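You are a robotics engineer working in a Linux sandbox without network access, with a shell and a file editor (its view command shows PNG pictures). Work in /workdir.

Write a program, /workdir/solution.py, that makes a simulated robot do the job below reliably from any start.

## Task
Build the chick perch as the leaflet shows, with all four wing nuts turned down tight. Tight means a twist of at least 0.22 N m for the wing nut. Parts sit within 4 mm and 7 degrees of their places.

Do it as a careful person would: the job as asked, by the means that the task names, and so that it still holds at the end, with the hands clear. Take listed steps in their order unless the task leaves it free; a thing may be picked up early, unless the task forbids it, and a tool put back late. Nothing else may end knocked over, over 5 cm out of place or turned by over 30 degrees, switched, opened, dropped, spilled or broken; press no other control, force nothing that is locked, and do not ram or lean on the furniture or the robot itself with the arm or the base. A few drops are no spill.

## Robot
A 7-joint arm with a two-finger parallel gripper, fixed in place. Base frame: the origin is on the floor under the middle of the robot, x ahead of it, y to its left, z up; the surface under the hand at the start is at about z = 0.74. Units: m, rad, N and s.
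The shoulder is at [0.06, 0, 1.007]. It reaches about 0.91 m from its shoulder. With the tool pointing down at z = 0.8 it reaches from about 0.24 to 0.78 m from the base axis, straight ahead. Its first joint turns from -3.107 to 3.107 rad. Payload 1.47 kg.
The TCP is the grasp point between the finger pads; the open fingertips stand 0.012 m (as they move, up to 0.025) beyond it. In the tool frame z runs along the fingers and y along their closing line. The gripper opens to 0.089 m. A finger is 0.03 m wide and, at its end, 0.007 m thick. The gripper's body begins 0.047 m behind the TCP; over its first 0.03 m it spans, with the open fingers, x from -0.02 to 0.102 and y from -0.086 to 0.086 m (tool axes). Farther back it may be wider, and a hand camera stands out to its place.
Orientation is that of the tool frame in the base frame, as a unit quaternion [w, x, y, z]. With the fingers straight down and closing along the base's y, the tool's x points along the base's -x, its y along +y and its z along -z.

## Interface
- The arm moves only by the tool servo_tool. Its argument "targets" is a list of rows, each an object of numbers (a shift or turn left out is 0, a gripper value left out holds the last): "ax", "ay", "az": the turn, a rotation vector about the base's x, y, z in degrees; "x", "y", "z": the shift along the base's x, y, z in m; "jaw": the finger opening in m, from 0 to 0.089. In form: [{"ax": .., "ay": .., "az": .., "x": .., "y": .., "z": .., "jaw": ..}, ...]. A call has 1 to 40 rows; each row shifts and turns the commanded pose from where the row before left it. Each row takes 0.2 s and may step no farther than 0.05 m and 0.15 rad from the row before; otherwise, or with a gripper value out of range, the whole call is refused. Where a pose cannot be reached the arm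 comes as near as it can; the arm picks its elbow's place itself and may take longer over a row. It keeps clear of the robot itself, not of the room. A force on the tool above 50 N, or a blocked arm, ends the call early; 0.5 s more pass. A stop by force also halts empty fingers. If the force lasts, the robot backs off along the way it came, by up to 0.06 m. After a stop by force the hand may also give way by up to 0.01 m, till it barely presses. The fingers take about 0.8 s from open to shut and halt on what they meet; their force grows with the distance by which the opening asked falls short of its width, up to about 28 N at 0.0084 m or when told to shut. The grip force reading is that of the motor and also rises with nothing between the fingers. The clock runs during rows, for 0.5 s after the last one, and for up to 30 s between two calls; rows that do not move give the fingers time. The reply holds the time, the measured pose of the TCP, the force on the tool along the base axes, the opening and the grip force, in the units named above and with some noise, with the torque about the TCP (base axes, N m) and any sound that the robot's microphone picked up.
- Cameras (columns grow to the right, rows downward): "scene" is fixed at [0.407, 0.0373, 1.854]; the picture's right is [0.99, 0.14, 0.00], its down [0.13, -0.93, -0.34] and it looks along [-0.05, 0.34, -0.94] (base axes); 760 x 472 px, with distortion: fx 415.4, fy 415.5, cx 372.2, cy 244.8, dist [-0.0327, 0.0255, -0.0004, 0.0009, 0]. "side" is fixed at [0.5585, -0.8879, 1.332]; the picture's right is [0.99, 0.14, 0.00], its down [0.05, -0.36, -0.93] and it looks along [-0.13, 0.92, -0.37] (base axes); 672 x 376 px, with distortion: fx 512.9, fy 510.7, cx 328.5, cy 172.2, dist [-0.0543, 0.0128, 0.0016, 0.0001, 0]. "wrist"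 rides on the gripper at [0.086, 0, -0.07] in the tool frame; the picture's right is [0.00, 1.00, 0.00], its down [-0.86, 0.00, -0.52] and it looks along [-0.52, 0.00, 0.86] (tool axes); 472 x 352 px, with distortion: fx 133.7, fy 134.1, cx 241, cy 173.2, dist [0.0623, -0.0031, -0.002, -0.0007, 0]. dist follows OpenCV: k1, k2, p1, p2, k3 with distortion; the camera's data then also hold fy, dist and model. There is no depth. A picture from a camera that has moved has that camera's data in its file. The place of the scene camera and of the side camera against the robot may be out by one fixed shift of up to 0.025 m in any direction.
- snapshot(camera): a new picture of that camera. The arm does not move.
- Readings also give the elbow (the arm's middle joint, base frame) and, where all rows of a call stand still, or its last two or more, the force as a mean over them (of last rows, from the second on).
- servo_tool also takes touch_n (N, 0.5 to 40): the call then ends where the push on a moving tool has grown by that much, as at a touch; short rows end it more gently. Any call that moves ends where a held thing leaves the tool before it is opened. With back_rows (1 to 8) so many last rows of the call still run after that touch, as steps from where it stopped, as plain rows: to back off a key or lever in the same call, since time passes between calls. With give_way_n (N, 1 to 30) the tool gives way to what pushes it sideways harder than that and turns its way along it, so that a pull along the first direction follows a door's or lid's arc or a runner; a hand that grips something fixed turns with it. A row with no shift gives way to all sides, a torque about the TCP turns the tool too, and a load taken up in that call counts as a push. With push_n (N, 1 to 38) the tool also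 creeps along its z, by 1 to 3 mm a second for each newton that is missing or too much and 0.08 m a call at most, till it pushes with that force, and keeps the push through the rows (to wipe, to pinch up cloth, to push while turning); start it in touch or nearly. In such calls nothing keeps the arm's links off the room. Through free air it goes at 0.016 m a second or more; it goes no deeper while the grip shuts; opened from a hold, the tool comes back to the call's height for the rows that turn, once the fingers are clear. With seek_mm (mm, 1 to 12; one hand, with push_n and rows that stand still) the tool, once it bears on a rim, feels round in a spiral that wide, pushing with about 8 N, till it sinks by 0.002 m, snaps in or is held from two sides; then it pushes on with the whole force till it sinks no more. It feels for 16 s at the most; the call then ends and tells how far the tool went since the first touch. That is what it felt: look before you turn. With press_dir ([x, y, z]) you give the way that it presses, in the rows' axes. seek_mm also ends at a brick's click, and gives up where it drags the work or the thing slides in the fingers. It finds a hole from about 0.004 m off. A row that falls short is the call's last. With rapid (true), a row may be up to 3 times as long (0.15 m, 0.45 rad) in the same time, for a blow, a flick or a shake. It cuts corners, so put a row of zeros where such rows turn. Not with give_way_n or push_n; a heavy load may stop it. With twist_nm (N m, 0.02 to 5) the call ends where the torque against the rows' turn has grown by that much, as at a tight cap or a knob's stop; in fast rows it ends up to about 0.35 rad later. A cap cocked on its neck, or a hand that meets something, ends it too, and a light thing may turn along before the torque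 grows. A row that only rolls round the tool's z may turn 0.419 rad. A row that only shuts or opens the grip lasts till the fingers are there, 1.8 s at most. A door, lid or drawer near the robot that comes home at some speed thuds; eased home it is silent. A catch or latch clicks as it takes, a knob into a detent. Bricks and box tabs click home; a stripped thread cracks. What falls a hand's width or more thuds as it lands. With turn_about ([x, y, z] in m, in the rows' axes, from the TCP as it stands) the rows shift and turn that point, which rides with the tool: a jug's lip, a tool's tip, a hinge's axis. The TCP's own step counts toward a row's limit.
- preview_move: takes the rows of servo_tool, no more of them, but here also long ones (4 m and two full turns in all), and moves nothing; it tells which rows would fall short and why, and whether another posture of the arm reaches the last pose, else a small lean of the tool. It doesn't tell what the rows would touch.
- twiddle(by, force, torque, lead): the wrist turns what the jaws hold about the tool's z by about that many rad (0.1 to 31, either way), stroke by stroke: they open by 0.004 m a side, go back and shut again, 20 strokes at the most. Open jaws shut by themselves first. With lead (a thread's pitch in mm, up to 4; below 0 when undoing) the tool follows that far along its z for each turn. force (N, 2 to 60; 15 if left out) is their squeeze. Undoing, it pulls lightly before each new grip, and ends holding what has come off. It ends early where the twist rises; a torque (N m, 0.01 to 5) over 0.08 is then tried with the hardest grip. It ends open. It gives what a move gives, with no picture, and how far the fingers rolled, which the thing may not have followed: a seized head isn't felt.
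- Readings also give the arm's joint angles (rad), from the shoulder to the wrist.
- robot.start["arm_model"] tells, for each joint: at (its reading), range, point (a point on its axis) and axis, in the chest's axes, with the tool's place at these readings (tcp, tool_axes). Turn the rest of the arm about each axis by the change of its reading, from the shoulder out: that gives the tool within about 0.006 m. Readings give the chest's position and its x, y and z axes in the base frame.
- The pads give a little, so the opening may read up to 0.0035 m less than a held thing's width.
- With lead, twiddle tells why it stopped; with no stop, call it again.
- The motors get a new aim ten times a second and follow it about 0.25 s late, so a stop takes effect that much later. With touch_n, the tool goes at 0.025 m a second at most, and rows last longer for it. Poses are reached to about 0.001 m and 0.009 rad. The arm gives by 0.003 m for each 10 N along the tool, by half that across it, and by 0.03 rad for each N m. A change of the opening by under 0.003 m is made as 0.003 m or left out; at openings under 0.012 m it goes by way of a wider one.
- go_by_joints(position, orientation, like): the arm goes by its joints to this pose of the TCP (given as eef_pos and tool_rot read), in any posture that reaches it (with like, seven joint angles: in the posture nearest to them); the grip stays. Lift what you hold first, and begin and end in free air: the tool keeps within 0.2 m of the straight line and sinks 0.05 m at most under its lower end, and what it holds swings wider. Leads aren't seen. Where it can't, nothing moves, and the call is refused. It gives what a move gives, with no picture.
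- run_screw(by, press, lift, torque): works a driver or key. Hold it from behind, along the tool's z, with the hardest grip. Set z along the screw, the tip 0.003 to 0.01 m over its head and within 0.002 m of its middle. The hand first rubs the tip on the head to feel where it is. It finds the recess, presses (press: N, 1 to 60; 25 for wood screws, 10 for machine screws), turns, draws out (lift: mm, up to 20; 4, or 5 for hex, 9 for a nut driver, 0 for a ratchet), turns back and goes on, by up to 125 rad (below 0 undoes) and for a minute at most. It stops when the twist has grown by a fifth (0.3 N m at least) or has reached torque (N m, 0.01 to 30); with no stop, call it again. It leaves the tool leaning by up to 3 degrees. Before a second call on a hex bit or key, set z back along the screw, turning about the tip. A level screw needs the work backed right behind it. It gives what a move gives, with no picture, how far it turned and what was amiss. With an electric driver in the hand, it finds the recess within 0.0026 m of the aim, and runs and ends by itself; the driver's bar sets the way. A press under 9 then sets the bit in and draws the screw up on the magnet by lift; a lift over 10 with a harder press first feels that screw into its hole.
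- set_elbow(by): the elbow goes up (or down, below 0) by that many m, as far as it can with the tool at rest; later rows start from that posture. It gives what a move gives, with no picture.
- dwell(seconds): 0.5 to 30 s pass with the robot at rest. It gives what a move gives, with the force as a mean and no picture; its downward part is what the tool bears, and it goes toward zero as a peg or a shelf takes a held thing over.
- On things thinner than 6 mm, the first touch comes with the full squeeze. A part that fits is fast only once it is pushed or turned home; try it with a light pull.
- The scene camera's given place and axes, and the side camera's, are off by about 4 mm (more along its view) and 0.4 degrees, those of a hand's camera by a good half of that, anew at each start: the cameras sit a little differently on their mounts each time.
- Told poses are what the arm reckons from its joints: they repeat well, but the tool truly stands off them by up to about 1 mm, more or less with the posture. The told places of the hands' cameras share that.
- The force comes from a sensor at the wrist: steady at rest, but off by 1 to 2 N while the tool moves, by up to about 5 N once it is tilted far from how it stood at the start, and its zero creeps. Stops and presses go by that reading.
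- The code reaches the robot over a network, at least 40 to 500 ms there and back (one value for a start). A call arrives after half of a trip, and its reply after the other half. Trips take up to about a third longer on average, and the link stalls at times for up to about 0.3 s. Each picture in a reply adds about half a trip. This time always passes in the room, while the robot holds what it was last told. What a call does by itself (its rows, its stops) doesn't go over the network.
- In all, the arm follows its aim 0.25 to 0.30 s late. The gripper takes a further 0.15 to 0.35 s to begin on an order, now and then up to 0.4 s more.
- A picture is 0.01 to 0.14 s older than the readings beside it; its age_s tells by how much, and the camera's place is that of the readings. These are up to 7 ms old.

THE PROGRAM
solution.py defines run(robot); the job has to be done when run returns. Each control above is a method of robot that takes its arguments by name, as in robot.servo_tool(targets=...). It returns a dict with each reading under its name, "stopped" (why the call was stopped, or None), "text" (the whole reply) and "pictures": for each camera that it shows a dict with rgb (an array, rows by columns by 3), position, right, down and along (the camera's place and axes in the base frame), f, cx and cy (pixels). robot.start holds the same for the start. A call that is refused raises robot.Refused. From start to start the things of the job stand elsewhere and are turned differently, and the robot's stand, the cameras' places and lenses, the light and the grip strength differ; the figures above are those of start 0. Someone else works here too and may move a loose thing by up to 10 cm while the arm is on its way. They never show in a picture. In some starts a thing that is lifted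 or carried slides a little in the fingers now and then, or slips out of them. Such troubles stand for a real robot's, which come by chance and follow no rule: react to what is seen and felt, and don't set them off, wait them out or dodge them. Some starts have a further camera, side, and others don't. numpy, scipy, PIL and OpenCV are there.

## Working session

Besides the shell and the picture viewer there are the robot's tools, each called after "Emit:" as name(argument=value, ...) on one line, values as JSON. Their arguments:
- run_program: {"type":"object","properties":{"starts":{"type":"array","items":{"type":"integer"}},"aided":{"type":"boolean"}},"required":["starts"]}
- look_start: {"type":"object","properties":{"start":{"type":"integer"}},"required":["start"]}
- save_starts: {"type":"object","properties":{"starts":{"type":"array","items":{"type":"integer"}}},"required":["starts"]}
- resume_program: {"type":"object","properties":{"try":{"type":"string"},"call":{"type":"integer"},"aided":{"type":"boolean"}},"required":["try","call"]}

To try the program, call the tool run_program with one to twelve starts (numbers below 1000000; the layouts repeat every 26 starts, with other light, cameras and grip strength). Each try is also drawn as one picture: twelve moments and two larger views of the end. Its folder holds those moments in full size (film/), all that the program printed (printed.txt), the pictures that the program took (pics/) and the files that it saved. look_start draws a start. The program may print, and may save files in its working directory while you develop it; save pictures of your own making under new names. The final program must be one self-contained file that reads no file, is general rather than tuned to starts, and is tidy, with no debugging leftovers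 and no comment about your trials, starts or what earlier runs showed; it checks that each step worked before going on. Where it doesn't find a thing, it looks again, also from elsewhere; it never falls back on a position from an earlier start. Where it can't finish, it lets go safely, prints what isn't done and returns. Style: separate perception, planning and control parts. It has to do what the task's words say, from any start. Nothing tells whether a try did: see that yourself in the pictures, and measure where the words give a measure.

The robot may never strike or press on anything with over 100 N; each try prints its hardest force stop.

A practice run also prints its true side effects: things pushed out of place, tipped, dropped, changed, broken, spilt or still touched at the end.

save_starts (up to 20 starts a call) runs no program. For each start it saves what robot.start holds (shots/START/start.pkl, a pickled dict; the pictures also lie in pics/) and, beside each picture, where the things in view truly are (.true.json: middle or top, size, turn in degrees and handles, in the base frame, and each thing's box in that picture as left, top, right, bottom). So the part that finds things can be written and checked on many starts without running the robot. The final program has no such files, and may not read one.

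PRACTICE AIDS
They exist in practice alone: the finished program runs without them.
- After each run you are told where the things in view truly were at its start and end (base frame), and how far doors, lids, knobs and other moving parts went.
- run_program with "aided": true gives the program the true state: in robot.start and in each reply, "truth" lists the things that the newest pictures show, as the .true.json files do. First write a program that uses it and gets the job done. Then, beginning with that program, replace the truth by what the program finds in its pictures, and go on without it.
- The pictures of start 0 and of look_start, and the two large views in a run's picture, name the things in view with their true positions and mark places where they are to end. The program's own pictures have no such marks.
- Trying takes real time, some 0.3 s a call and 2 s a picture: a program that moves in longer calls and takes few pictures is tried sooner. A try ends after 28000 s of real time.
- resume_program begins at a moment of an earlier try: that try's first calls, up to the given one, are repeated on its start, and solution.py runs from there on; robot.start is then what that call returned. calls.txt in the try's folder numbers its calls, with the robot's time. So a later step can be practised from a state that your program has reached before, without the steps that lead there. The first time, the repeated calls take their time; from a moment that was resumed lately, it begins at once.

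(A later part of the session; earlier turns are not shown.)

```bash
cd /workdir/dev; cat src/c_perception.py
```

```text
# ======================================================================================
# Perception
# ======================================================================================

Sighting = namedtuple("Sighting", "pose score")
LEAST_MATCH = 0.2                       # the share of its outline that a thing must show


def best_of(sightings):
    return max(sightings, key=lambda sighting: sighting.score)


def ramp(values, zero, one):
    return np.clip((values - zero) / (one - zero), 0, 1)


def sample(image, pixels, how=cv2.INTER_LINEAR):
    pixels = pixels.astype(np.float32)
    return cv2.remap(image, pixels[..., 0], pixels[..., 1], how, borderMode=cv2.BORDER_CONSTANT)


class View:
    """One picture of the hand's camera; mount corrects the camera's told place."""

    BODY_ROW = 268                      # below this row the gripper's body fills the picture

    def __init__(self, picture, tool, gap, mount):
        self.image = cv2.GaussianBlur(np.asarray(picture["rgb"], np.float32), (0, 0), 0.6)
        self.focal = np.array([picture["f"], picture["fy"]])
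        self.centre = np.array([picture["cx"], picture["cy"]])
        self.dist = np.array(picture["dist"], float)
        axes = np.stack([picture["right"], picture["down"], picture["along"]], 1)
        self.told = shift(*picture["position"])
        self.told[:3, :3] = Rotation.from_matrix(axes).as_matrix()
        self.camera = self.told @ mount
        self.tool, self.gap = tool, gap
        self.free = self.beside_hand(gap)
        self.colour, self.cues = self.read_colours()

    def project(self, points, camera=None):
        camera = self.camera if camera is None else camera
        local = (points - place_of(camera)) @ camera[:3, :3]
        x, y = (local[..., axis] / np.maximum(local[..., 2], 1e-3) for axis in (0, 1))
        k1, k2, p1, p2 = self.dist[:4]
        square = np.minimum(x * x + y * y, 6)
        gain = 1 + k1 * square + k2 * square ** 2
        return np.stack([x * gain + 2 * p1 * x * y + p2 * (square + 2 * x * x),
                         y * gain + 2 * p2 * x * y + p1 * (square + 2 * y * y)], -1) * self.focal + self.centre

    def rays(self):
        """The direction in which each pixel looks."""
        pixels = np.indices(self.free.shape)[::-1].reshape(2, -1).T
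        flat = cv2.undistortPoints(((pixels - self.centre) / self.focal)[:, None], np.eye(3), self.dist)[:, 0]
        rays = np.c_[flat, np.ones(len(flat))] @ self.camera[:3, :3].T
        return rays / norm(rays, axis=1, keepdims=True)

    def beside_hand(self, gap):
        """1 where the picture shows the room and 0 where it shows the hand."""
        hand = np.zeros(self.image.shape[:2], np.uint8)
        for solid in finger_solids(gap):
            corners = self.project(apply(self.tool, skin(solid, 0.02)))
            cv2.fillConvexPoly(hand, cv2.convexHull(np.round(corners).astype(np.int32)), 1)
        hand[self.BODY_ROW:], hand[:3], hand[:, :3], hand[:, -3:] = 1, 1, 1, 1
        return 1 - cv2.dilate(hand, np.ones((5, 5), np.uint8))

    def beside(self, things):
        """1 where the picture shows neither the hand nor any of the things."""
        free = self.free.copy()
        for thing in things:
            for points in thing.shape.skins:
                local = apply(inv(self.camera) @ thing.pose, points)
                local = local[norm(local[:, :2], axis=1) < 2.4 * local[:, 2]]
                if len(local):
                    corners = np.round(self.project(apply(self.camera, local))).astype(np.int32)
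                    cv2.fillConvexPoly(free, cv2.convexHull(corners), 0)
        return free

    def read_colours(self):
        """Each pixel's redness, blueness and lightness against the cloth, and how much it looks like each material."""
        log = np.log(self.image + 4)
        colour = np.dstack([log[..., 0] - log[..., 1], log[..., 2] - log[..., 1], log[..., 1]])
        green = (colour[..., 0] < -0.1) & (colour[..., 1] < -0.08) & (self.image[..., 1] > 20) & (self.free > 0)
        cloth = np.median(colour[green if green.any() else self.free > 0], 0)
        red, blue, light = np.moveaxis(colour - cloth, 2, 0)
        warm = red + 0.75 * (cloth[0] + 0.35)           # the same for a paler or a deeper green
        ruddy = warm - 0.3 * light
        around = cv2.medianBlur(np.uint8(40 * log[..., 1]), 21) / 40
        gleam = ramp(log[..., 1] - around, 0.25, 0.5) * ramp(blue, 0.1, 0.25)
        cues = {"cloth": ramp(red, 0.3, 0.12) * ramp(blue, 0.5, 0.35) * (1 - gleam),
                "paper": ramp(light, 0.1, 0.4) * ramp(red, 0.1, 0.25) * ramp(blue - warm, -0.35, -0.15),
                "pale": ramp(red, 0.2, 0.35) * ramp(ruddy, 0.7, 0.5) * ramp(light, -0.2, 0.3),
                "stain": ramp(ruddy, 0.5, 0.75) * ramp(warm, 0.4, 0.55),
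                "red": ramp(ruddy, 0.9, 1.3),
                "yellow": ramp(blue, -0.45, -0.8) * ramp(light, -0.1, 0.3) * ramp(red, 0.2, 0.35),
                "shine": ramp(red + light, 0.0, 1.2) * ramp(warm - 0.5 * blue, 0.5, 0.3)}
        return colour - cloth, {name: np.round(255 * cue).astype(np.uint8) for name, cue in cues.items()}

    def find_edges(self, points, tangents, reach):
        """For points on a model's edges: the picture's edge within reach pixels, its normal and its contrast."""
        pixels = self.project(points)
        along = self.project(points + 1e-4 * tangents) - pixels
        along /= norm(along, axis=1, keepdims=True) + 1e-12
        across = along[:, ::-1] * [-1, 1]
        offsets = np.arange(-reach - 1.5, reach + 1.51, 0.5)
        lines = pixels[:, None] + offsets[:, None] * across[:, None]
        profile = sum(sample(self.image, lines + side * along[:, None], cv2.INTER_CUBIC) for side in (-0.7, 0.7)) / 2
        change = profile[:, 2:] - profile[:, :-2]
        slope, offsets = norm(change, axis=2), offsets[1:-1]
        peaks = (slope[:, 1:-1] >= slope[:, :-2]) & (slope[:, 1:-1] >= slope[:, 2:])
        best = np.argmax(peaks * slope[:, 1:-1] * np.exp(-0.5 * (offsets[1:-1] / reach) ** 2), 1) + 1
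        rows = np.arange(len(points))
        before, top, after = (slope[rows, best + step] for step in (-1, 0, 1))
        found = offsets[best] + np.clip(0.25 * (after - before) / np.maximum(2 * top - before - after, 1e-6), -1, 1)
        found += 0.15 * np.sign(change[rows, best].sum(1))          # blur spreads the brighter side
        contrast = top * peaks[rows, best - 1] / (norm(profile[rows, best + 1], axis=1) + 60)
        return pixels + found[:, None] * across, across, contrast


def from_above(views, cue, height, xs, ys, things=(), slant=1.8):
    """A cue mapped onto a level plane, and where it was seen: the hand and the things given hide it.

    Each spot is taken from the views that look most steeply down on it.
    """
    total, weights = np.zeros((2, len(ys), len(xs)), np.float32)
    for view in views:
        eye = place_of(view.camera) - height * UP
        columns, rows = (np.flatnonzero(abs(axis - at) < slant * eye[2]) for axis, at in ((xs, eye[0]), (ys, eye[1])))
        if len(columns) and len(rows):
            x, y = np.meshgrid(xs[columns], ys[rows])
            pixels = view.project(np.dstack([x, y, 0 * x + height]))
            square = (x - eye[0]) ** 2 + (y - eye[1]) ** 2 + eye[2] ** 2
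            weight = sample(view.beside(things), pixels, cv2.INTER_NEAREST) * (eye[2] ** 2 / square) ** 6 / square
            total[np.ix_(rows, columns)] += weight * sample(view.cues[cue], pixels) / 255
            weights[np.ix_(rows, columns)] += weight
    return total / np.maximum(weights, 1e-9), np.float32(weights > 0)


def spot(shape, views, middle, span, things=(), foot=TABLE, cell=0.002, most=1):
    """The places within span of middle that look most like a standing shape, the likeliest first."""
    margin = int((shape.radius + 0.018) / cell)
    steps = np.arange(-int(span / cell) - margin, int(span / cell) + margin + 1) * cell
    xs, ys = middle[0] + steps, middle[1] + steps
    maps = {patch[:2]: from_above(views, patch.cue.split()[-1], foot + patch.height, xs, ys, things) for patch in shape.patches}
    x, y = np.meshgrid(*[np.arange(-margin, margin + 1) * cell] * 2)
    best, yaws = np.zeros((2, len(steps) - 2 * margin, len(steps) - 2 * margin))
    for yaw in np.arange(0, max(shape.period, 1e-6), np.clip(2.5 * cell / shape.radius, 2 * DEG, 12 * DEG)):
        along, across = x * np.cos(yaw) + y * np.sin(yaw), y * np.cos(yaw) - x * np.sin(yaw)
        score = 1
        for patch in shape.patches:
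            region = patch.region(along, across).astype(np.float32)
            cue, seen = (cv2.matchTemplate(layer, region / region.sum(), cv2.TM_CCORR) for layer in maps[patch[:2]])
            share = cue / np.maximum(seen, 0.6)
            score = score * (1 - share - 0.3 * ramp(seen, 0.5, 0) if patch.cue.startswith("no ") else share).clip(0)
        yaws[score > best] = yaw
        best = np.maximum(best, score)
    sightings = []
    smooth = cv2.GaussianBlur(best, (0, 0), 1.5)
    rows, columns = np.nonzero(smooth == ndimage.maximum_filter(smooth, int(0.015 / cell) | 1))
    for index in np.argsort(-smooth[rows, columns])[:most]:
        row, column = rows[index], columns[index]
        pose = standing(xs[column + margin], ys[row + margin], yaws[row, column], foot)
        sightings.append(Sighting(pose, best[max(row - 1, 0):row + 2, max(column - 1, 0):column + 2].max()))
    return sightings


def cast(solid, start, way):
    """How many times way rays go from start till they enter a solid (infinite if never), and across which axis."""
    way = np.where(abs(way) < 1e-9, 1e-9, way)
    near, far = (solid.middle - solid.half - start) / way, (solid.middle + solid.half - start) / way
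    enter, leave = np.minimum(near, far), np.maximum(near, far)
    if solid.round:
        offset, square = (start - solid.middle)[..., :2], (way[:, :2] ** 2).sum(1)
        closest = -(offset * way[:, :2]).sum(1) / square
        miss = ((offset + closest[:, None] * way[:, :2]) ** 2).sum(1)
        half = np.sqrt(np.maximum(solid.half[0] ** 2 - miss, 0) / square)
        enter[:, :2], leave[:, :2] = (closest - half)[:, None], (closest + half)[:, None]
    entry = enter.max(1).clip(0)
    return np.where(entry < leave.min(1), entry, np.inf), enter.argmax(1)


def hidden(points, eye, things):
    """Which of the points cannot be seen from eye for the things in between."""
    covered = np.zeros(len(points), bool)
    for shape, pose in things:
        start = apply(inv(pose), points)
        for solid in shape.solids:
            covered |= cast(solid, start, apply(inv(pose), eye) - start)[0] < 1
    return covered


def match_edges(shape, pose, view, others, reach):
    """The shape's edge points that show in a view, with the picture's edges next to them."""
    eye = place_of(view.camera)
    outline = shape.outline(apply(inv(pose), eye))
    points = apply(pose, outline[:, :3])
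    tangents, outward = outline[:, 3:6] @ pose[:3, :3].T, outline[:, 6:] @ pose[:3, :3].T
    seen = (sample(view.free, view.project(points)[None], cv2.INTER_NEAREST)[0] > 0) & (points[:, 2] > TABLE + 0.005)
    seen &= ((points - eye) @ view.camera[:3, 2] > 0.03) & (norm((points - eye)[:, :2], axis=1) < 0.26)
    seen[seen] = ~hidden((points + 0.001 * outward)[seen], eye, [(shape, pose), *others])
    return (points[seen], *view.find_edges(points[seen], tangents[seen], reach)) if seen.any() else None


def bare_share(thing, view, things):
    """How much of a thing's place shows the bare cloth in a view, and how much of the place is in sight."""
    eye, points = place_of(view.camera), apply(thing.pose, thing.shape.core)
    pixels = view.project(points)[None]
    seen = (sample(view.free, pixels, cv2.INTER_NEAREST)[0] > 0) & ((points - eye) @ view.camera[:3, 2] > 0.03)
    seen &= ~hidden(points, eye, nearby(thing.shape, thing.pose, things))
    return (sample(view.cues["cloth"], pixels)[0] * seen).sum() / 255 / max(seen.sum(), 1), seen.mean()


def shows(thing, view, things):
    """Whether a view bears out that a thing is at its pose: it covers the cloth there, and has edges."""
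    bare, seen = bare_share(thing, view, things)
    edges = fit(thing.shape, thing.pose, [view], things, [0.0005] * 6, (2,)).score
    return seen < 0.2 or (bare < 0.2 or thing.shape is NUT) and edges > LEAST_MATCH


def nearby(shape, pose, things):
    return [(thing.shape, thing.pose) for thing in things
            if norm((thing.place - place_of(pose))[:2]) < thing.shape.radius + shape.radius + 0.1]


def fit(shape, pose, views, things, spread, reaches=(4, 3, 2, 1.5), pivot=None, calibrate=False):
    """Moves a pose until the shape's edges lie on the pictures' edges.

    spread is how far the pose may be out, as three shifts and three turns about pivot (by default its own frame).
    Gives a Sighting, whose score is the share of the outline that was matched.
    With calibrate, the camera's mount is fitted too and the views are corrected.
    """
    pivot = pose if pivot is None else pivot
    others = nearby(shape, pose, things)
    spread = np.array([*spread, *([0.004] * 3 + [0.01] * 3 if calibrate else [])]) + 1e-7
    values, score = np.zeros(len(spread)), 0.0

    def motion(trial):
        return pivot @ nudge(trial[:6]) @ inv(pivot)

    def misses(trial, view, points, edges, normals):
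        camera = view.told @ nudge(trial[6:]) if calibrate else view.camera
        return ((view.project(apply(motion(trial), points), camera) - edges) * normals).sum(1)

    for reach in reaches:
        rows = []
        for view in views:
            match = match_edges(shape, motion(values) @ pose, view, others, reach)
            if match:
                seen = (view, apply(inv(motion(values)), match[0]), match[1], match[2])
                miss = misses(values, *seen)
                slopes = [(misses(values + step, *seen) - miss) / 1e-6 for step in 1e-6 * np.eye(len(values))]
                rows.append(np.stack([miss, match[3], *slopes], 1))
        if not rows:
            return Sighting(pose, 0.0)
        rows = np.vstack(rows)
        miss, strength, slopes = rows[:, 0], np.clip(rows[:, 1] / 0.12, 0, 1) ** 2, rows[:, 2:]
        step = np.zeros(len(values))
        for _ in range(6):
            weights = strength / (1 + ((miss + slopes @ step) / (0.35 * reach)) ** 2) ** 2
            step = -np.linalg.solve(slopes.T @ (slopes * weights[:, None]) + np.diag(spread ** -2),
                                    slopes.T @ (weights * miss) + values / spread ** 2)
        values += step
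        score = np.mean(strength * (abs(miss + slopes @ step) < 0.7))
        if calibrate:
            for view in views:
                view.camera = view.told @ nudge(values[6:])
    return Sighting(motion(values) @ pose, score)




def colour_change(colours, reference):
    return ramp(norm((colours - reference) * [1, 0.7, 0.45], axis=-1), 0.08, 0.25)


def slid(pose, views, span=0.02, cell=0.0002):
    """A rail's pose, moved along itself to where its holes show best; its long edges tell nothing of that."""
    steps, window = (np.arange(-round(size / cell), round(size / cell) + 1) * cell for size in (span + 0.01, 0.01))
    odd = np.zeros(len(steps))
    for view, hole in product(views, (-HOLE_Y, HOLE_Y)):
        x, y = np.meshgrid(hole + steps, [0, -0.0015, 0.0015, -0.008, 0.008, -0.011, 0.011])
        pixels = view.project(apply(pose, np.dstack([x, y, 0 * x + RAIL_Z])))
        colours, seen = sample(view.colour, pixels), sample(view.free, pixels, cv2.INTER_NEAREST).min(0)
        detail = norm(np.gradient(pixels[0], axis=0), axis=1) / cell / 1000
        odd += seen * detail.clip(0, 2) * colour_change(colours[:3], colours[3:].mean(0)).mean(0)
    scores = np.convolve(odd, np.clip((RAIL_HOLE - abs(window)) / 0.001, -1, 1), "valid") * cell
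    alongs = np.linspace(-span, span, len(scores))
    return pose @ shift(alongs[np.argmax(scores - 0.03 * abs(alongs))])


PLAIN = (BASE, HOLDER, PALE_RAIL, STAINED_RAIL)         # things with large faces of one colour
UNSURE = 0.35                                           # how odd a spot counts that cannot be judged
# The cue that a shape shows above some height, and the share of it that stands out; a nut mirrors what it stands on.
MARKS = {PEG: ("stain", PEG_HEAD, 1), NUT: ("shine", 0, 0.6), CUP: ("red", STUB, 1), STAINED_RAIL: ("stain", 0, 1),
         MIRROR: ("yellow", 0.086, 1), SPACER: ("pale", 0, 1), PALE_RAIL: ("pale", 0, 1)}


class Clues:
    """What a view shows that the known things do not account for."""

    def __init__(self, view, things, within_table):
        self.view, self.within_table = view, within_table
        depth, faces = self.foresee(things)
        odd = 1 - view.cues["cloth"] / 255
        for face in np.unique(faces[faces > 1]):
            colours = view.colour[faces == face]
            odd[faces == face] = np.maximum(colour_change(colours, np.median(colours, 0)), UNSURE)
        known = (ndimage.minimum_filter(faces, 3) == ndimage.maximum_filter(faces, 3)) & (faces > 0)
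        across, down = (cv2.Sobel(np.log(view.image + 25), cv2.CV_32F, *order, scale=1 / 8) for order in ((1, 0), (0, 1)))
        slopes = np.dstack([(across ** 2 - down ** 2).sum(2), 2 * (across * down).sum(2)])      # at twice their angle
        size = norm(slopes, axis=2, keepdims=True) + 1e-9
        slopes = cv2.GaussianBlur(slopes / size * ramp(np.sqrt(size), 0.02, 0.16), (0, 0), 0.7)
        self.layers = np.dstack([depth, np.where(known, odd, UNSURE), slopes]).astype(np.float32)

    def foresee(self, things):
        """For each pixel how far off the known things are, and the number of the plain face it shows (cloth: 1)."""
        eye, rays = place_of(self.view.camera), self.view.rays()
        depth = (TABLE - eye[2]) / np.minimum(rays[:, 2], -0.01)
        faces = np.where(self.within_table(eye + depth[:, None] * rays) > 0.008, 1, 0)
        for index, thing in enumerate(things):
            into, size = inv(thing.pose), np.hypot(thing.shape.radius, thing.shape.height / 2)
            near = np.flatnonzero(norm(np.cross(rays, thing.middle - eye), axis=1) < size)
            for solid in thing.shape.solids:
                entry, axis = cast(solid, apply(into, eye), rays[near] @ into[:3, :3].T)
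                first = entry < depth[near]
                depth[near[first]] = entry[first]
                faces[near[first]] = (2 + 3 * index + axis[first]) * (thing.shape in PLAIN)
        return (layer.reshape(self.view.free.shape) * self.view.free for layer in (depth, faces))

    def at(self, points):
        """For rows of points: their pixels, whether they are in sight, how odd they look and the slopes there."""
        pixels = self.view.project(points)
        layers = sample(self.layers, pixels)
        seen = norm(points - place_of(self.view.camera), axis=-1) < np.minimum(layers[..., 0] + 0.004, 0.38)
        return pixels, seen, layers[..., 1], layers[..., 2:]


def evenly(rows, count):
    return rows[np.linspace(0, len(rows) - 1, count).astype(int)]


@lru_cache(maxsize=None)
def aspects(shape, count=400):
    """Directions all round a shape, and for each the points and tangents of the edges that show from there."""
    heights, angles = np.linspace(-1, 1, count + 2)[1:-1], np.pi * (3 - 5 ** 0.5) * np.arange(count)
    directions = np.c_[np.sqrt(1 - heights ** 2)[:, None] * np.c_[np.cos(angles), np.sin(angles)], heights]
    table = []
    for eye in shape.middle + directions * (0.14 + shape.radius):
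        edges = shape.outline(eye)
        edges = edges[~hidden(edges[:, :3] + 0.001 * edges[:, 6:], eye, [(shape, np.eye(4))])]
        table.append(evenly(edges, 56)[:, :6] - np.r_[shape.middle, 0, 0, 0])
    return directions, np.array(table, np.float32)


def likeness(shape, turns, middles, clues, edges=True):
    """How well the clues bear out each of many poses, given as rotation matrices and the places of the middle."""
    cue, lowest, cover = MARKS[shape]
    back = turns.transpose(0, 2, 1)
    core, marks = (evenly(points - shape.middle, count) @ back + middles[:, None]
                   for points, count in ((shape.core, 29), (shape.skin[shape.skin[:, 2] > lowest], 13)))
    directions, table = aspects(shape)
    sums, counts = np.zeros((2, 3, len(turns)))
    for clue in clues:
        pixels, seen, _, _ = clue.at(marks)
        tests = [clue.at(core)[1:3], (seen, sample(clue.view.cues[cue], pixels) / 255)]
        if edges:
            towards = ((place_of(clue.view.camera) - middles)[:, None] @ turns)[:, 0]
            outline = table[np.argmax(towards @ directions.T, 1)]
            points = outline[..., :3] @ back + middles[:, None]
            pixels, seen, _, slopes = clue.at(points)
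            x, y = np.moveaxis(clue.view.project(points + 0.001 * outline[..., 3:] @ back) - pixels, -1, 0)
            tests.append((seen, (slopes[..., 0] * (y * y - x * x) - slopes[..., 1] * 2 * x * y) / (x * x + y * y + 1e-9)))
        for index, (seen, values) in enumerate(tests):
            sums[index] += (seen * values).mean(1)
            counts[index] += seen.mean(1)
    odd, colour, edge = sums / (counts + 0.5)
    on_table = ramp(clues[0].within_table(middles), 0, 0.03)
    return ramp(odd, 0, cover) ** 2 * ramp(colour, -0.04, 0.2) * (edge + 0.1) * on_table


def guesses(shape, clues, relief, middle, span, count, random):
    """Random poses where the clues look odd: turns, middles, and whether each may lie askew."""
    steps = np.arange(-span, span, 0.003)
    spots = np.dstack([*np.meshgrid(middle[0] + steps, middle[1] + steps), np.zeros([len(steps)] * 2)])
    spots[..., 2] = relief.lack(spots) + 0.006
    pixels, seen, odd, _ = map(np.array, zip(*(clue.at(spots) for clue in clues)))
    colour = np.array([sample(clue.view.cues[MARKS[shape][0]], at) for clue, at in zip(clues, pixels)]) / 255
    odd, colour = (cv2.GaussianBlur((seen * layer).sum(0) / (seen.sum(0) + 0.5), (0, 0), blur)
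                   for layer, blur in ((odd, 0.8), (colour, 4)))
    odds = (odd ** 4 * ramp(colour, 0, 0.05)).ravel() + 1e-12
    middles = spots.reshape(-1, 3)[random.choice(len(odds), count, p=odds / odds.sum())]
    askew = random.random(count) < 0.4
    leans = np.where(askew & (random.random(count) < 0.5), np.arccos(random.uniform(-1, 1, count)),
                     random.choice(shape.leans, count))
    yaws, spins = random.uniform(0, 2 * np.pi, (2, count))
    spins *= (askew | (shape.period == 0)) & (shape.radius < 0.1)
    return Rotation.from_euler("ZXZ", np.c_[yaws, leans, spins]).as_matrix(), middles, askew


def search(shape, clues, things, middle, span, count=12000):
    """The pose near middle, lying any way on the table or on the things, that the clues bear out best.

    Random guesses are bettered step by step.
    """
    random, relief = np.random.default_rng(int(clues[0].view.image.sum())), Relief(things)
    skin = shape.skin[::len(shape.skin) // 120 + 1] - shape.middle
    levers = np.array([norm(np.delete(skin, axis, 1), axis=1).max() for axis in range(3)])

    def rated(turns, middles, askew, edges=True):
        """Lays the poses onto what is under them, and scores them."""
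        middles[:, 2] += relief.lack(skin @ turns.transpose(0, 2, 1) * [0.85, 0.85, 1] + middles[:, None]).max(1)
        return likeness(shape, turns, middles, clues, edges) * np.where(askew, 0.88, 1)

    turns, middles, askew = guesses(shape, clues, relief, middle, span, count, random)
    keep = np.argsort(-rated(turns, middles, askew, edges=False))[:count // 3]
    turns, middles, askew = turns[keep], middles[keep], askew[keep]
    scores = rated(turns, middles, askew)
    for pace, alive in zip(np.geomspace(0.006, 0.0007, 80), np.geomspace(count / 12, 40, 80).astype(int)):
        keep = np.argsort(-scores)[:alive]
        turns, middles, askew, scores = turns[keep], middles[keep], askew[keep], scores[keep]
        noise = random.normal(0, pace, (alive, 7)) * random.random((alive, 7))
        own = Rotation.from_rotvec(noise[:, :3] / levers * np.c_[askew, askew, askew | (shape.period == 0)])
        new_turns = Rotation.from_rotvec(noise[:, 3:4] / levers.max() * UP).as_matrix() @ turns @ own.as_matrix()
        new_middles = middles + np.c_[noise[:, 4:6], np.zeros(alive)] + turns[..., 0] * noise[:, 6:] * levers[1] / 0.04
        new_scores = rated(new_turns, new_middles, askew)
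        better = new_scores > scores
        turns[better], middles[better], scores[better] = new_turns[better], new_middles[better], new_scores[better]
    best = np.argmax(scores)
    pose = shift(*middles[best])
    pose[:3, :3] = turns[best]
    return Sighting(pose @ shift(*-shape.middle), scores[best])
```

```bash
cd /workdir/dev; cat d9.py; echo ------; cat harness.py; echo -----; cat ev.sh cl.sh build.sh ed.py; ls /workdir/runs | tail -12; ./ev.sh 030_start168 0 5000 | tail -40
```

```text
from vw import *
import time
def state(run,call,name):
    R=recs(run); r=[r for r in R if r['call']>=call][0]; sc=Scene(); sc.trace_table([view(x) for x in R[:6]])
    sc.things=[Thing(SH[n],p,l) for n,p,l in r['things']]; sc.base=[t for t in sc.things if t.shape is BASE][0]
    return sc,R,r
def show(sc,th):
    t0=time.time(); p=drag(sc,th); B=inv(sc.base.pose)
    print(th.shape.name,apply(B,th.middle).round(3),None if p is None else ('axis',(B[:3,:3]@p[0][:3,2]).round(2),'x',(B[:3,:3]@p[0][:3,0]).round(2),'way',(B[:3,:3]@p[1]).round(3)),'%.0fs'%(time.time()-t0),flush=True)
if __name__=='__main__':
    for run,call in (('027_start161',782),('027_start162',740)):
        sc,R,r=state(run,call,'wing nut'); th=[t for t in sc.loose(NUT) if lean_of(t.pose)>1][0]; show(sc,th)
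    for key,name,p,e,things,table in pickle.load(open('found.pkl','rb')):
        if key in '2/5 13/6 13/7 13/9 18/6 18/10'.split():
            sc=Scene(); sc.table=table; sc.things=[Thing(SH[n],q,l) for n,q,l in things]; th=sc.add(SH[name],p,True); sc.base=[t for t in sc.things if t.shape is BASE][0]; show(sc,th)
    print((hand_down((0,0,0),0)@turn(y=.4)@shift(.016,0,-fingertip(0))@np.r_[hand_skin(0.0).T,np.ones((1,len(hand_skin(0.0))))])[2].min(),(hand_down((0,0,0),0)@turn(x=.4)@shift(0,-.0068,-fingertip(0))@np.r_[hand_skin(0.0).T,np.ones((1,len(hand_skin(0.0))))])[2].min())
------


# ---- test harness (not part of the program) ----
import pickle as _pk, time as _time, traceback as _tb
np.set_printoptions(precision=1, suppress=True, linewidth=200)
_log = open('log.txt', 'w'); _vf = open('views.pkl', 'wb'); _S = dict(n=0, calls=0, truth=[], b=None, clock=0)
_NAMES = {'spacer': 'round spacer', 'peg': 'wooden peg', 'cup': 'treat cup', 'mirror': 'small mirror'}
def L(*a): print(*a, file=_log, flush=True)
def _true(shape, pose):
    c = apply(pose, [0, 0, shape.height / 2]); n = _NAMES.get(shape.name, shape.name)
    ts = [t for t in _S['truth'] if t['name'] == n]
    if not ts: return ''
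    t = min(ts, key=lambda t: norm(np.array(t['centre']) - c)); e = (c - t['centre']) * 1e3
    if norm(e) > 60: return 'notruth'
    dy = (yaw_of(pose) / DEG - t['yaw'] + 90) % 180 - 90 if shape.period else 0
    return f"err{e} yaw{dy:.1f} tilt{t['tilt']}"
CHAOS = {}
_C = dict(rng=None, seen={}, plan=None)
def _chaos(robot, name, kw):
    b = _S['b']
    if not CHAOS or name != 'servo_tool' or not b or not b.held or len(kw) > 1 or len(kw['targets']) < 9: return None
    if _C['rng'] is None:
        _C['rng'] = np.random.default_rng(int(np.asarray(robot.start['pictures']['wrist']['rgb'], int).sum()))
        _C['plan'] = {k: set(_C['rng'].permutation(n)[:m]) for k, (n, m) in CHAOS.items()}
    nm = b.held.shape.name; seen = _C['seen'].setdefault(nm, [])
    if b.held in seen or _S.get('in') != 'present': return None
    seen.append(b.held)
    if len(seen) - 1 not in _C['plan'].get(nm, ()): return None
    rows = kw['targets']; k = int(_C['rng'].integers(1, len(rows) - 4))
    L('!! CHAOS', nm, k, len(rows)); print('drop', nm)
    rows = [dict(r) for r in rows[:k + 3]]; rows[k]['jaw'] = min(0.089, b.arm.gap + 0.03)
    robot.servo_tool(targets=rows); r = dict(robot.servo_tool(targets=[{'jaw': 0.0}])); r['stopped'] = 'chaos'; _S['calls'] += 1
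    return r
class _Proxy:
    def __init__(s, r): s.r = r; s.start = r.start; s.Refused = r.Refused
    def __getattr__(s, name):
        def call(**kw):
            r = _chaos(s.r, name, kw) or getattr(s.r, name)(**kw); _S['calls'] += 1
            if 'truth' in r and name == 'snapshot': _S['truth'] = r['truth']
            if 'eef_pos' in r:
                _S['clock'] = r['clock']
                rows = kw.get('targets', []); tot = np.array([sum(x.get(k, 0) for x in rows) for k in ('x', 'y', 'z', 'az')]) * [1e3, 1e3, 1e3, 1]
                L('      #%d' % _S['calls'], name[:5], len(rows), tot, [x['jaw'] for x in rows if 'jaw' in x] or '', {k: v for k, v in kw.items() if k != 'targets'} or '',
                  '->', np.array(r['eef_pos']) * 1e3, 'F', r.get('mean force', r['contact_force']), 'T', r['wrist_torque'], 'g', r['finger_gap'], 'q', np.round(np.array(r['joint angles'])[[0, 1, 2, 4, 6]] / DEG).astype(int),
                  str(r['stopped'] or '')[:60], ' | '.join(l[:90] for l in r['text'].split('\n') if 'sound' in l or 'heard' in l or 'short' in l))
            if name == 'snapshot':
                p = dict(r['pictures']['wrist']); p['rgb'] = cv2.imencode('.png', p['rgb'])[1]; b = _S['b']
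                _pk.dump(dict(pic=p, tool=b.arm.tool, gap=b.arm.gap, mount=b.arm.mount, truth=r.get('truth'), call=_S['calls'],
                              things=[(t.shape.name, t.pose, t.loose) for t in b.scene.things], held=b.held and (b.held.shape.name, b.grip)), _vf); _vf.flush()
                L('    view', _S['n'], '#%d' % _S['calls']); _S['n'] += 1
            return r
        return call
_fit = fit
def fit(shape, pose, views, things, spread, *a, **k):
    r = _fit(shape, pose, views, things, spread, *a, **k); piv = k.get('pivot'); piv = pose if piv is None else piv
    d = inv(piv) @ r.pose @ inv(pose) @ piv
    if not _S.get('quiet'): L('    fit', shape.name, len(views), 'score %.2f' % r.score, 'moved', place_of(d) * 1e3, turn_between(np.eye(4), d) / DEG, _true(shape, r.pose))
    return r
_sightings = Scene.sightings
def _s2(self, shape, *a, **k):
    r = _sightings(self, shape, *a, **k); L('    spot', shape.name, [round(float(x.score), 2) for x in r[:8]]); return r
Scene.sightings = _s2
def _wrap(cls, name):
    f = getattr(cls, name)
    def g(self, *a, **k):
        L('  >', name, *[getattr(x, 'name', None) or getattr(getattr(x, 'shape', None), 'name', '') for x in a], 't=%.0f' % _S['clock'])
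        _S['in'] = name
        try: return f(self, *a, **k)
        except Setback as e:
            if not getattr(e, 'told', 0): e.told = 1; L('!! SETBACK', e); print('#%d' % _S['calls'], str(e).replace('the ', '')[:44])
            raise
    setattr(cls, name, g)
for _n in ('take', 'let_go', 'set_down', 'locate', 'hunt', 'drag_out', 'fetch', 'present', 'work_in', 'confirm', 'thread_on', 'run_down', 'recover', 'survey', 'lay_pale_rail', 'set_peg', 'set_spacer', 'hang_rail', 'screw_nut', 'plug'):
    _wrap(Builder, _n)
_transfer = transfer
def transfer(*a, **k):
    g = _transfer(*a, **k)
    if g is not None: L('    grasp cost %.1f open %.0f lean %.0f' % (g.cost, g.opening * 1e3, np.arccos(min(1, -g.tool[2, 2])) / DEG))
    return g
def _quiet(cls, name, tag):
    f = getattr(cls, name)
    def g(self, thing, *a, **k):
        _S['quiet'] = 1; r = f(self, thing, *a, **k); _S['quiet'] = 0
        L('    ' + tag, thing.shape.name, 'score %.2f' % r.score, 'at', apply(r.pose, thing.shape.middle) * 1e3, 'lean %.0f' % (lean_of(r.pose) / DEG),
          *(['off', (place_of(r.pose) - place_of(a[0])) * 1e3, len(a[2])] if tag == 'SEAT' else []), _true(thing.shape, r.pose))
        return r
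    setattr(cls, name, g)
_quiet(Scene, 'over_seat', 'SEAT'); _quiet(Scene, 'search', 'SEARCH')
_gone = Scene.gone_from
def _g2(self, view):
    r = _gone(self, view)
    for t in r: L('!! GONE', t.shape.name, _true(t.shape, t.pose))
    return r
Scene.gone_from = _g2
_binit = Builder.__init__
def _b2(self, robot): _binit(self, robot); _S['b'] = self
Builder.__init__ = _b2
_run = run
def run(robot):
    t0 = _time.process_time()
    try: _run(_Proxy(robot))
    except Exception: L(_tb.format_exc()); print(_tb.format_exc()[-700:])
    print('cpu %.0f s, views %d, calls %d' % (_time.process_time() - t0, _S['n'], _S['calls']))
-----
#!/bin/bash
# ev.sh run fromcall tocall : events between calls
awk -v a=$2 -v b=$3 '/^      #/{n=substr($1,2)+0} n>=a&&n<=b&&(/SEARCH|!!|grasp cost|SEAT/||/  > (take|drag_out|set_down|let_go|hunt)/){print n":"$0}' /workdir/runs/$1*/log.txt | sed -E 's/ +/ /g; s/\[ /[/g; s/wing nut/nut/; s/score //; s/stained rail/rail/' | cut -c1-120
#!/bin/bash
# cl.sh run fromcall tocall : all lines between calls
awk -v a=$2 -v b=$3 '/^      #/{n=substr($1,2)+0} n>=a&&n<=b' /workdir/runs/$1*/log.txt | sed -E 's/^ +//; s/servo //; s/stopped in.*/STOP/; s/ q \[.*\]//; s/ +/ /g; s/\[ /[/g; s/\{|\}|'"'"'//g; s/touch_n: /t/; s/, / /g; s/-?0\. /0 /g; s/-?0\.\]/0]/g; s/([0-9]\.[0-9]{4})[0-9]+/\1/g' | cut -c1-150
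#!/bin/bash
cd /workdir/dev; cat src/[a-z]_*.py > sol.py
if [ "$1" = test ]; then cat sol.py harness.py > ../solution.py; fi
if [ "$1" = final ]; then cp sol.py ../solution.py; fi
python3 -m pyflakes sol.py 2>/dev/null
def sub(f,old,new,n=1):
    p='/workdir/dev/'+(f if f.endswith('.py') else 'src/'+{'a':'a_geometry','b':'b_models','c':'c_perception','d':'d_scene','e':'e_planning','f':'f_control','g':'g_job','h':'h_steps'}[f]+'.py'); s=open(p).read()
    if isinstance(old,tuple):
        i=s.index(old[0]); j=s.index(old[1],i+1) if old[1] else len(s); s=s[:i]+new+s[j:]
    else:
        assert s.count(old)>=1,('missing',old); assert n==0 or s.count(old)==n,('count',s.count(old),old); s=s.replace(old,new)
    open(p,'w').write(s)
028_start167
028_start168
028_start169
029_start6
030_start167
030_start168
030_start169
030_start179
030_start182
030_start183
030_start196
030_start198
1101: > drag_out nut t=3231
1110: > hunt nut t=3260
1120: SEARCH nut 0.64 at [512.9 553.4 747.6] lean 101 err[-0.1 -0.6 0.6] yaw-1.4 tilt101
1122: > drag_out nut t=3306
1131: > hunt nut t=3335
1141: SEARCH nut 0.64 at [513.2 553.4 747.6] lean 101 err[-0.8 -0.6 0.6] yaw-1.2 tilt101
1143: > drag_out nut t=3380
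1152:!! SETBACK the nut cannot be taken squarely
1156: > hunt nut t=3421
1165: SEARCH nut 0.63 at [513.5 553.6 747.4] lean 101 err[-0.5 -0.4 0.4] yaw-1.3 tilt101
1167: > drag_out nut t=3461
1176: > hunt nut t=3489
1186: SEARCH nut 0.63 at [513.5 551.9 747.5] lean 101 err[-0.5 -1.1 0.5] yaw0.4 tilt101
1188: > drag_out nut t=3534
1197: > hunt nut t=3563
1207: SEARCH nut 0.65 at [513.6 552.2 747.3] lean 101 err[-0.4 -0.8 0.3] yaw0.3 tilt101
1209: > drag_out nut t=3606
1218: > hunt nut t=3634
1228: SEARCH nut 0.64 at [513.7 552.2 747.3] lean 101 err[-0.3 -0.8 0.3] yaw0.9 tilt101
1230: > drag_out nut t=3678
1239: > hunt nut t=3707
1250: SEARCH nut 0.65 at [513.8 552.2 747.2] lean 101 err[-0.2 -0.8 0.2] yaw0.7 tilt101
1252: > drag_out nut t=3751
1261:!! SETBACK the nut cannot be taken squarely
1265: > hunt nut t=3790
1274: SEARCH nut 0.64 at [513.8 552.1 747.6] lean 101 err[-0.2 -0.9 0.6] yaw-0.4 tilt101
1276: > drag_out nut t=3833
1285: > hunt nut t=3859
1296: SEARCH nut 0.64 at [514.1 552.2 747.7] lean 101 err[-0.9 -0.8 0.7] yaw-0.6 tilt101
1298: > drag_out nut t=3902
1307: > hunt nut t=3931
1317: SEARCH nut 0.64 at [514. 552. 747.5] lean 101 err[-1. -1. 0.5] yaw-0.2 tilt101
1319: > drag_out nut t=3977
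1328: > hunt nut t=4006
1338: SEARCH nut 0.64 at [514.1 552.2 747.5] lean 101 err[-0.9 -0.8 0.5] yaw-0.5 tilt101
1340: > drag_out nut t=4052
1349: > hunt nut t=4081
1359: SEARCH nut 0.64 at [514.2 552.1 747.5] lean 101 err[-0.8 -0.9 0.5] yaw-0.2 tilt101
1361: > drag_out nut t=4124
1370:!! SETBACK the nut cannot be taken squarely
```

```bash
cd /workdir/dev; awk '/^      #/{n=substr($1,2)+0} n>=1192&&n<=1203' /workdir/runs/030_start196/log.txt | cut -c1-230; echo; awk '/^      #/{n=substr($1,2)+0} n>=2342&&n<=2349' /workdir/runs/030_start196/log.txt | cut -c1-230; echo; ./cl.sh 030_start182 85 112
```

```text
      #1193 servo 40 [-412.5  903.3    0.    98.1]   -> [505.5 505.1 856.9] F [-0.8, -0.4, 0.4] T [0.06, -0.11, 0.0] g 0.0889 q [175 -82 -89 -95  40]  out of reach, approached as far as the arm can: row 22 (row 22: joint 1 at its 
      #1194 servo 5 [  0.    0.  -63.3   0. ]   -> [504.9 505.2 793.7] F [-0.69, -0.47, 0.29] T [0.08, -0.13, 0.0] g 0.0889 q [175 -86 -94 -99  41]  
      #1195 set_e 0 [0. 0. 0. 0.]  {'by': 0.1} -> [504.9 505.2 793.8] F [-0.9, -0.5, 0.5] T [0.07, -0.14, -0.02] g 0.0889 q [175 -86 -94 -99  41]  
      #1196 servo 27 [-416.2  319.    -2.6   39. ]   -> [504.9 506.6 852. ] F [-0.7, -0.4, 0.6] T [0.06, -0.1, 0.01] g 0.0889 q [175 -81 -90 -94  40]  out of reach, approached as far as the arm can: row 5 (row 5: joint 1 at its en
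      #1197 set_e 0 [0. 0. 0. 0.]  {'by': 0.1} -> [504.7 506.4 852.2] F [-0.5, -0.5, 0.6] T [0.08, -0.06, 0.01] g 0.0889 q [175 -79 -92 -92  40]  
      #1198 servo 23 [-415.6  317.7  -61.    38.9]   -> [504.7 506.1 853.5] F [-0.5, -0.2, 0.4] T [0.04, -0.07, 0.0] g 0.0889 q [175 -79 -92 -92  40]  out of reach, approached as far as the arm can: row 1 (row 1: joint 1 at its en
      #1199 set_e 0 [0. 0. 0. 0.]  {'by': 0.1} -> [504.7 506.1 853.4] F [-0.5, -0.3, 0.4] T [0.06, -0.07, 0.01] g 0.0889 q [175 -79 -92 -92  40]  
!! SETBACK the arm does not get to its goal
  > recover  t=2592
      #1200 servo 10 [ 0.  0. 40.  0.]  {'touch_n': 6} -> [506.2 504.7 885.3] F [-0.7, 0.0, 0.6] T [0.0, -0.09, -0.01] g 0.0889 q [175 -74 -92 -87  39]  out of reach, approached as far as the arm can: row 9 (row 9: joint 1 at its 
      #1201 servo 21 [-193.9 -220.6  204.1   -0.1]   -> [506.8 504.3 907.1] F [-0.7, 0.0, 0.7] T [0.0, -0.07, 0.0] g 0.0889 q [175 -71 -92 -84  39]  out of reach, approached as far as the arm can: row 1 (row 1: joint 1 at its end 
      #1202 set_e 0 [0. 0. 0. 0.]  {'by': 0.1} -> [506.9 503.8 906.6] F [-0.6, -0.1, 0.5] T [0.01, -0.09, 0.0] g 0.0889 q [175 -71 -92 -84  39]  
      #1203 servo 21 [-194.6 -219.   182.8    0. ]   -> [509.  502.1 924.5] F [-0.6, -0.6, 0.8] T [0.06, -0.07, 0.02] g 0.0889 q [175 -68 -92 -81  38]  out of reach, approached as far as the arm can: row 1 (row 1: joint 1 at its e

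      #2342 servo 14 [ 27.  102.3   0.    0. ]   -> [235.7 546.1 922.8] F [-0.1, -0.5, 1.0] T [0.01, -0.03, -0.01] g 0.0889 q [175 -55 -95 -47 -24]  out of reach, approached as far as the arm can: row 7 (row 7: joint 1 at its end 
      #2343 set_e 0 [0. 0. 0. 0.]  {'by': 0.1} -> [235.7 546.1 922.9] F [0.1, -0.3, 0.9] T [-0.01, 0.0, 0.01] g 0.0889 q [175 -55 -95 -47 -24]  
      #2344 servo 8 [ 11.3  45.5 -47.8  -0. ]   -> [235.6 547.5 923.5] F [0.2, -0.4, 0.9] T [-0.01, 0.01, 0.0] g 0.0889 q [175 -60 -93 -53 -21]  out of reach, approached as far as the arm can: row 1 (row 1: joint 1 at its end (1 i
      #2345 set_e 0 [0. 0. 0. 0.]  {'by': 0.1} -> [235.8 547.5 923.5] F [0.3, -0.4, 0.8] T [0.0, 0.02, 0.01] g 0.0889 q [175 -60 -93 -52 -21]  
      #2346 servo 8 [ 11.4  44.1 -48.4  -0. ]   -> [235.8 547.5 923.5] F [0.2, -0.3, 1.0] T [-0.03, 0.0, 0.01] g 0.0889 q [175 -60 -93 -52 -21]  out of reach, approached as far as the arm can: row 1 (row 1: joint 1 at its end (1 i
      #2347 set_e 0 [0. 0. 0. 0.]  {'by': 0.1} -> [235.8 547.5 923.5] F [0.3, -0.4, 0.8] T [0.0, 0.02, 0.01] g 0.0889 q [175 -60 -93 -52 -21]  
!! SETBACK the arm does not get to its goal
  > recover  t=5180
      #2348 servo 10 [ 0.  0. 40.  0.]  {'touch_n': 6} -> [235.5 547.3 963.6] F [-0.1, -0.3, 1.2] T [-0.05, -0.06, -0.01] g 0.0889 q [174 -58 -88 -49 -22]  
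      #2349 servo 17 [ -60.1 -186.   127.   -46.1]   -> [ 175.5  361.2 1089.9] F [-0.07, -0.68, 0.95] T [0.0, 0.03, 0.02] g 0.0889 q [140 -35 -49 -25  24]  

#85 1 [0 0 0 0] [0.0] -> [184.7 581.6 767.7] F [-0.29 -0.43 0.08] T [0.11 -0.11 0.0] g 0.0338 
#86 6 [-0.1 0 25. 0 ] t8 -> [184.3 580.9 792.7] F [-0.2 -0.3 -1.2] T [0.07 -0.05 0.0] g 0.0338 
> present base t=198
#87 28 [99.2 -255.1 49.1 93.7] -> [283.2 325.9 841.9] F [-0.27 -0.06 -0.6] T [0.07 -0.03 0.0] g 0.0338 
view 37 #88
fit pale rail 1 score 0.85 moved [0.4 0.9 -0.3] [0 0.3 0 ] err[0.7 0.4 -1. ] yaw-0.3 tilt0
fit base 1 score 0.83 moved [-0.1 0.4 0.1] [0 0 -0.1] 
#89 8 [-36.5 35.7 -27.6 -0.1] -> [246.9 361.6 814.3] F [-0.31 -0.24 -1.05] T [0.1 -0.05 0.01] g 0.0338 
view 38 #90
fit pale rail 1 score 0.95 moved [-0.3 -0.1 -0.3] [0 0 0] err[1.2 1.1 -0.9] yaw-0.3 tilt0
fit base 2 score 0.79 moved [0 -0.1 -0.1] [0 0 0] 
> work_in t=207
#91 2 [0.3 -0.2 0 0 ] -> [247. 361.7 814.5] F [-0.5 -0.5 -0.7] T [0.1 -0.05 0.0] g 0.0338 
#92 9 [0 0 -17.9 0 ] t3 -> [247.1 361.2 802. ] F [-0.8 -0.7 0.8] T [0.2 0.08 0.09] g 0.0338 STOP
> let_go t=211
#93 1 [0 0 0 0] [0.0448] -> [247.1 361.1 801.9] F [-0.59 -0.25 0.23] T [0.01 -0.09 0.0] g 0.0445 
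#94 6 [-0.1 -0.1 26.9 0 ] t5 -> [246.9 361.6 829. ] F [-0.2 -0.1 0.2] T [0.02 -0.04 -0.01] g 0.0445 
> confirm pale rail t=215
view 39 #95
SEAT pale rail score 0.82 at [270.3 341.6 784.4] lean 0 off [0.9 1.2 4.6] 1 err[0.3 1.6 1.4] yaw-0.3 tilt14
#96 3 [0 0 10 0] -> [246.9 361.7 839.2] F [-0.42 -0.49 0.45] T [0.07 -0.08 0.0] g 0.0445 
#97 1 [0 0 0 0] [0.089] -> [247. 361.6 839.1] F [-0.42 -0.54 0.31] T [0.09 -0.07 0.0] g 0.0889 
#98 17 [-68.5 -141.5 -3. -72.8] -> [178.9 219.3 835.3] F [-0.55 0.06 -0.04] T [0.03 -0.07 0.0] g 0.0889 
view 40 #99
SEAT pale rail score 0.70 at [270.7 341.2 784.2] lean 0 off [1.3 0.8 4.4] 2 err[0.7 1.2 1.2] yaw-0.2 tilt14
!! SETBACK the pale rail has not gone home
> recover t=223
#100 10 [0 0 40 0] t6 -> [178.8 219.9 875.8] F [-0.7 -0.5 0.1] T [0.08 -0.1 -0.01] g 0.0889 
#101 20 [62.3 114.4 214.4 -0.1] -> [241.2 334.2 1089.9] F [-0.29 -0.31 0.22] T [0.1 -0.05 0.0] g 0.0889 
#102 2 [0 0 0.1 0 ] [0.089] -> [241.2 334.1 1090 ] F [-0.3 -0.6 0.1] T [0.09 -0.03 0.0] g 0.0889 
#103 go_by 0 [0 0 0 0] position: [0.2506 0.3516 1.09] orientation: [np.float64(5.2616e-17) np.float64(0.8592) np.float64(0.5114) np.float64(3.1319e-17
> lay_pale_rail t=233
> fetch pale rail t=233
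grasp cost 0.1 open 50 lean 0
> locate pale rail t=233
#104 15 [-2.5 -47. -134.5 -3.1] -> [248.3 304.3 955. ] F [-0.43 0.79 0.04] T [-0.09 -0.09 -0.07] g 0.0889 
view 41 #105
spot pale rail []
fit pale rail 1 score 0.79 moved [0.1 -0.2 0 ] [0 0 0.1] err[0.7 1.5 1.2] yaw-0.1 tilt14
fit pale rail 1 score 0.79 moved [0 0 0] [0 0 0] err[0.7 1.5 1.2] yaw-0.1 tilt14
!! GONE spacer notruth
> hunt spacer t=237
#106 17 [11.1 -152.2 -102.5 35. ] -> [259.4 152.3 853.2] F [-0.21 -0.14 -0.02] T [0.03 -0.08 0.0] g 0.0889 
#107 set_e 0 [0 0 0 0] by: 0.1 -> [259.3 152.4 853.2] F [-0.7 -0.2 0.1] T [0.03 -0.12 -0.01] g 0.0889 
view 42 #108
#109 11 [16. 97.1 0 -45. ] -> [275.3 249.6 853.2] F [-0.41 0.19 0.2] T [0.01 -0.08 -0.01] g 0.0889 
view 43 #110
#111 9 [-125.2 -18. 0 19.5] -> [150.8 231.1 852.8] F [-0.8 -0.33 0.35] T [0.03 -0.08 -0.01] g 0.0889 
view 44 #112
```

```bash
cd /workdir/dev; grep -E '^      #' /workdir/runs/030_start196/log.txt | awk '{n=substr($1,2)+0} (n>=1166&&n<=1193)||(n>=1203&&n<=1210)' | grep -v snaps | sed -E 's/ +/ /g; s/F \[.*q \[/q [/' | cut -c1-130; echo; for r in /workdir/runs/030_*; do echo -n "$(basename $r) "; grep -E '^      #' $r/log.txt | sed -E 's/.* q \[ *([-0-9]+) +([-0-9]+) +([-0-9]+).*/\1 \2 \3/' | awk '{a=$3<0?-$3:$3; if(a>m)m=a; if($2<q)q=$2; if(a>40)c++} END{print "max|q3|",m,"min q2",q,"n>40",c+0,"of",NR}'; done
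```

```text
 #1166 servo 10 [ 68.3 71.5 0. -45. ] -> [770. 191.5 853.8] q [ 175 -62 -138 -40 15] 
 #1167 set_e 0 [0. 0. 0. 0.] {'by': 0.1} -> [769.9 191.5 853.8] q [ 175 -62 -138 -40 15] 
 #1169 servo 13 [-127.2 119.9 0. -36.4] -> [642.8 310.6 853.9] q [ 175 -52 -126 -53 78] 
 #1170 set_e 0 [0. 0. 0. 0.] {'by': 0.1} -> [642.8 310.7 854. ] q [ 175 -52 -126 -53 78] 
 #1172 servo 10 [ -77.1 -174.9 0. 36.4] -> [565.7 136.1 854.2] q [ 127 -41 -105 -54 36] 
 #1173 set_e 0 [0. 0. 0. 0.] {'by': 0.1} -> [565.7 135.8 854.6] q [ 162 -15 -146 -14 10] 
 #1175 servo 6 [127.6 -64. -0.1 -8.6] -> [693.8 71.8 853.9] q [ 154 -39 -140 -33 19] 
 #1176 set_e 0 [0. 0. 0. 0.] {'by': 0.1} -> [693.4 72. 853.7] q [ 171 -33 -161 -14 9] 
 #1178 servo 9 [-196.1 -59.7 0. -4.9] -> [497.4 12.6 853.7] q [ 132 2 -131 4 -3] 
 #1179 set_e 0 [0. 0. 0. 0.] {'by': 0.1} -> [497.6 12.6 853.7] q [ 132 2 -131 4 -3] 
 #1181 servo 6 [105.7 3. 0. 0. ] -> [603. 15.5 854. ] q [ 142 -21 -139 -22 16] 
 #1182 set_e 0 [0. 0. 0. 0.] {'by': 0.1} -> [602.8 15.4 853.8] q [ 158 -17 -156 -12 8] 
 #1184 servo 7 [-106.8 88.1 0. 11.7] -> [496.1 102.9 853.7] q [ 146 0 -133 0 0] 
 #1185 set_e 0 [0. 0. 0. 0.] {'by': 0.1} -> [496.1 102.9 853.8] q [ 146 0 -133 0 0] 
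 #1187 servo 7 [-104.7 -94. 0. -11.7] -> [390.7 9.2 854. ] q [ 148 28 -142 31 -22] 
 #1188 set_e 0 [0. 0. 0. 0.] {'by': 0.1} -> [390.9 9.4 853.9] q [ 155 26 -150 24 -17] 
 #1190 servo 7 [109.9 -88. 0. -11.7] -> [501.2 -79. 853.7] q [ 126 0 -136 0 0] 
 #1191 set_e 0 [0. 0. 0. 0.] {'by': 0.1} -> [501.3 -78.9 853.7] q [ 126 -1 -136 0 0] 
 #1193 servo 40 [-412.5 903.3 0. 98.1] -> [505.5 505.1 856.9] q [175 -82 -89 -95 40] out of reach, approached as far as the arm ca
 #1203 servo 21 [-194.6 -219. 182.8 0. ] -> [509. 502.1 924.5] q [175 -68 -92 -81 38] out of reach, approached as far as the arm c
 #1204 set_e 0 [0. 0. 0. 0.] {'by': 0.1} -> [508.4 502.6 924.6] q [175 -68 -92 -81 38] 
 #1205 servo 20 [-196.7 -217.3 164.9 0.5] -> [509.2 501.5 937.2] q [175 -67 -91 -80 37] out of reach, approached as far as the arm
 #1206 set_e 0 [0. 0. 0. 0.] {'by': 0.1} -> [509.2 501.7 937.4] q [175 -67 -91 -80 37] 
 #1207 servo 20 [-114.5 -351.7 -128.5 -24. ] -> [395. 150.2 808.8] q [106 -72 -84 -85 55] 
 #1208 set_e 0 [0. 0. 0. 0.] {'by': 0.1} -> [395. 150.2 808.8] q [104 -52 -85 -76 52] 
 #1210 servo 1 [0. 0. 0. 0.] [0.032] -> [395. 150.3 808.9] q [104 -52 -85 -76 52] 

030_start167 max|q3| 49 min q2 -60 n>40 5 of 390
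030_start168 max|q3| 54 min q2 -63 n>40 6 of 1010
030_start169 max|q3| 56 min q2 -62 n>40 15 of 500
030_start179 max|q3| 57 min q2 -58 n>40 10 of 459
030_start182 max|q3| 59 min q2 -63 n>40 7 of 458
030_start183 max|q3| 56 min q2 -65 n>40 10 of 506
030_start196 max|q3| 164 min q2 -86 n>40 143 of 1368
030_start198 max|q3| 57 min q2 -67 n>40 15 of 409
```

```bash
cd /workdir/dev; for r in /workdir/runs/02[5-8]_* /workdir/runs/030_*; do python3 - $r <<'E'
import sys,re
L=open(sys.argv[1]+'/log.txt').read().split('\n')
out=[];on=False;z=None
for l in L:
    if '> lay_pale_rail' in l: on=True
    if '> set_peg' in l: break
    m=re.match(r'\s+#\d+ servo \d+ \[(.*?)\](.*?)-> \[(.*?)\]',l)
    if on and m:
        d=[float(x) for x in m[1].split()]; p=[float(x) for x in m[3].split()]
        if "'touch_n': 3}" in m[2] or "'touch_n': 5}" in m[2] and d[2]<0: out.append(round(p[2]-(z+d[2]+3),1))
        z=p[2]
print(sys.argv[1][-12:],out,end='; ')
E
done
```

```text
/025_start13 []; /025_start18 []; s/025_start2 []; /025_start23 []; s/025_start9 []; 026_start133 [6.9, -1.1]; 026_start143 [-1.2]; 026_start156 [-0.7]; 026_start157 [-1.8]; 027_start160 [-1.6]; 027_start161 [-1.0]; 027_start162 [-0.3]; 027_start163 [-1.0]; 028_start164 [-0.8]; 028_start165 [-0.8]; 028_start166 [0.5]; 028_start167 [-0.6]; 028_start168 [-0.7]; 028_start169 [-1.4]; 030_start167 [-1.0]; 030_start168 [-1.0]; 030_start169 [-1.2]; 030_start179 [-1.7]; 030_start182 [2.4, -1.3]; 030_start183 [5.6, -1.1]; 030_start196 [-1.3]; 030_start198 [5.5, -1.8]; 
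```

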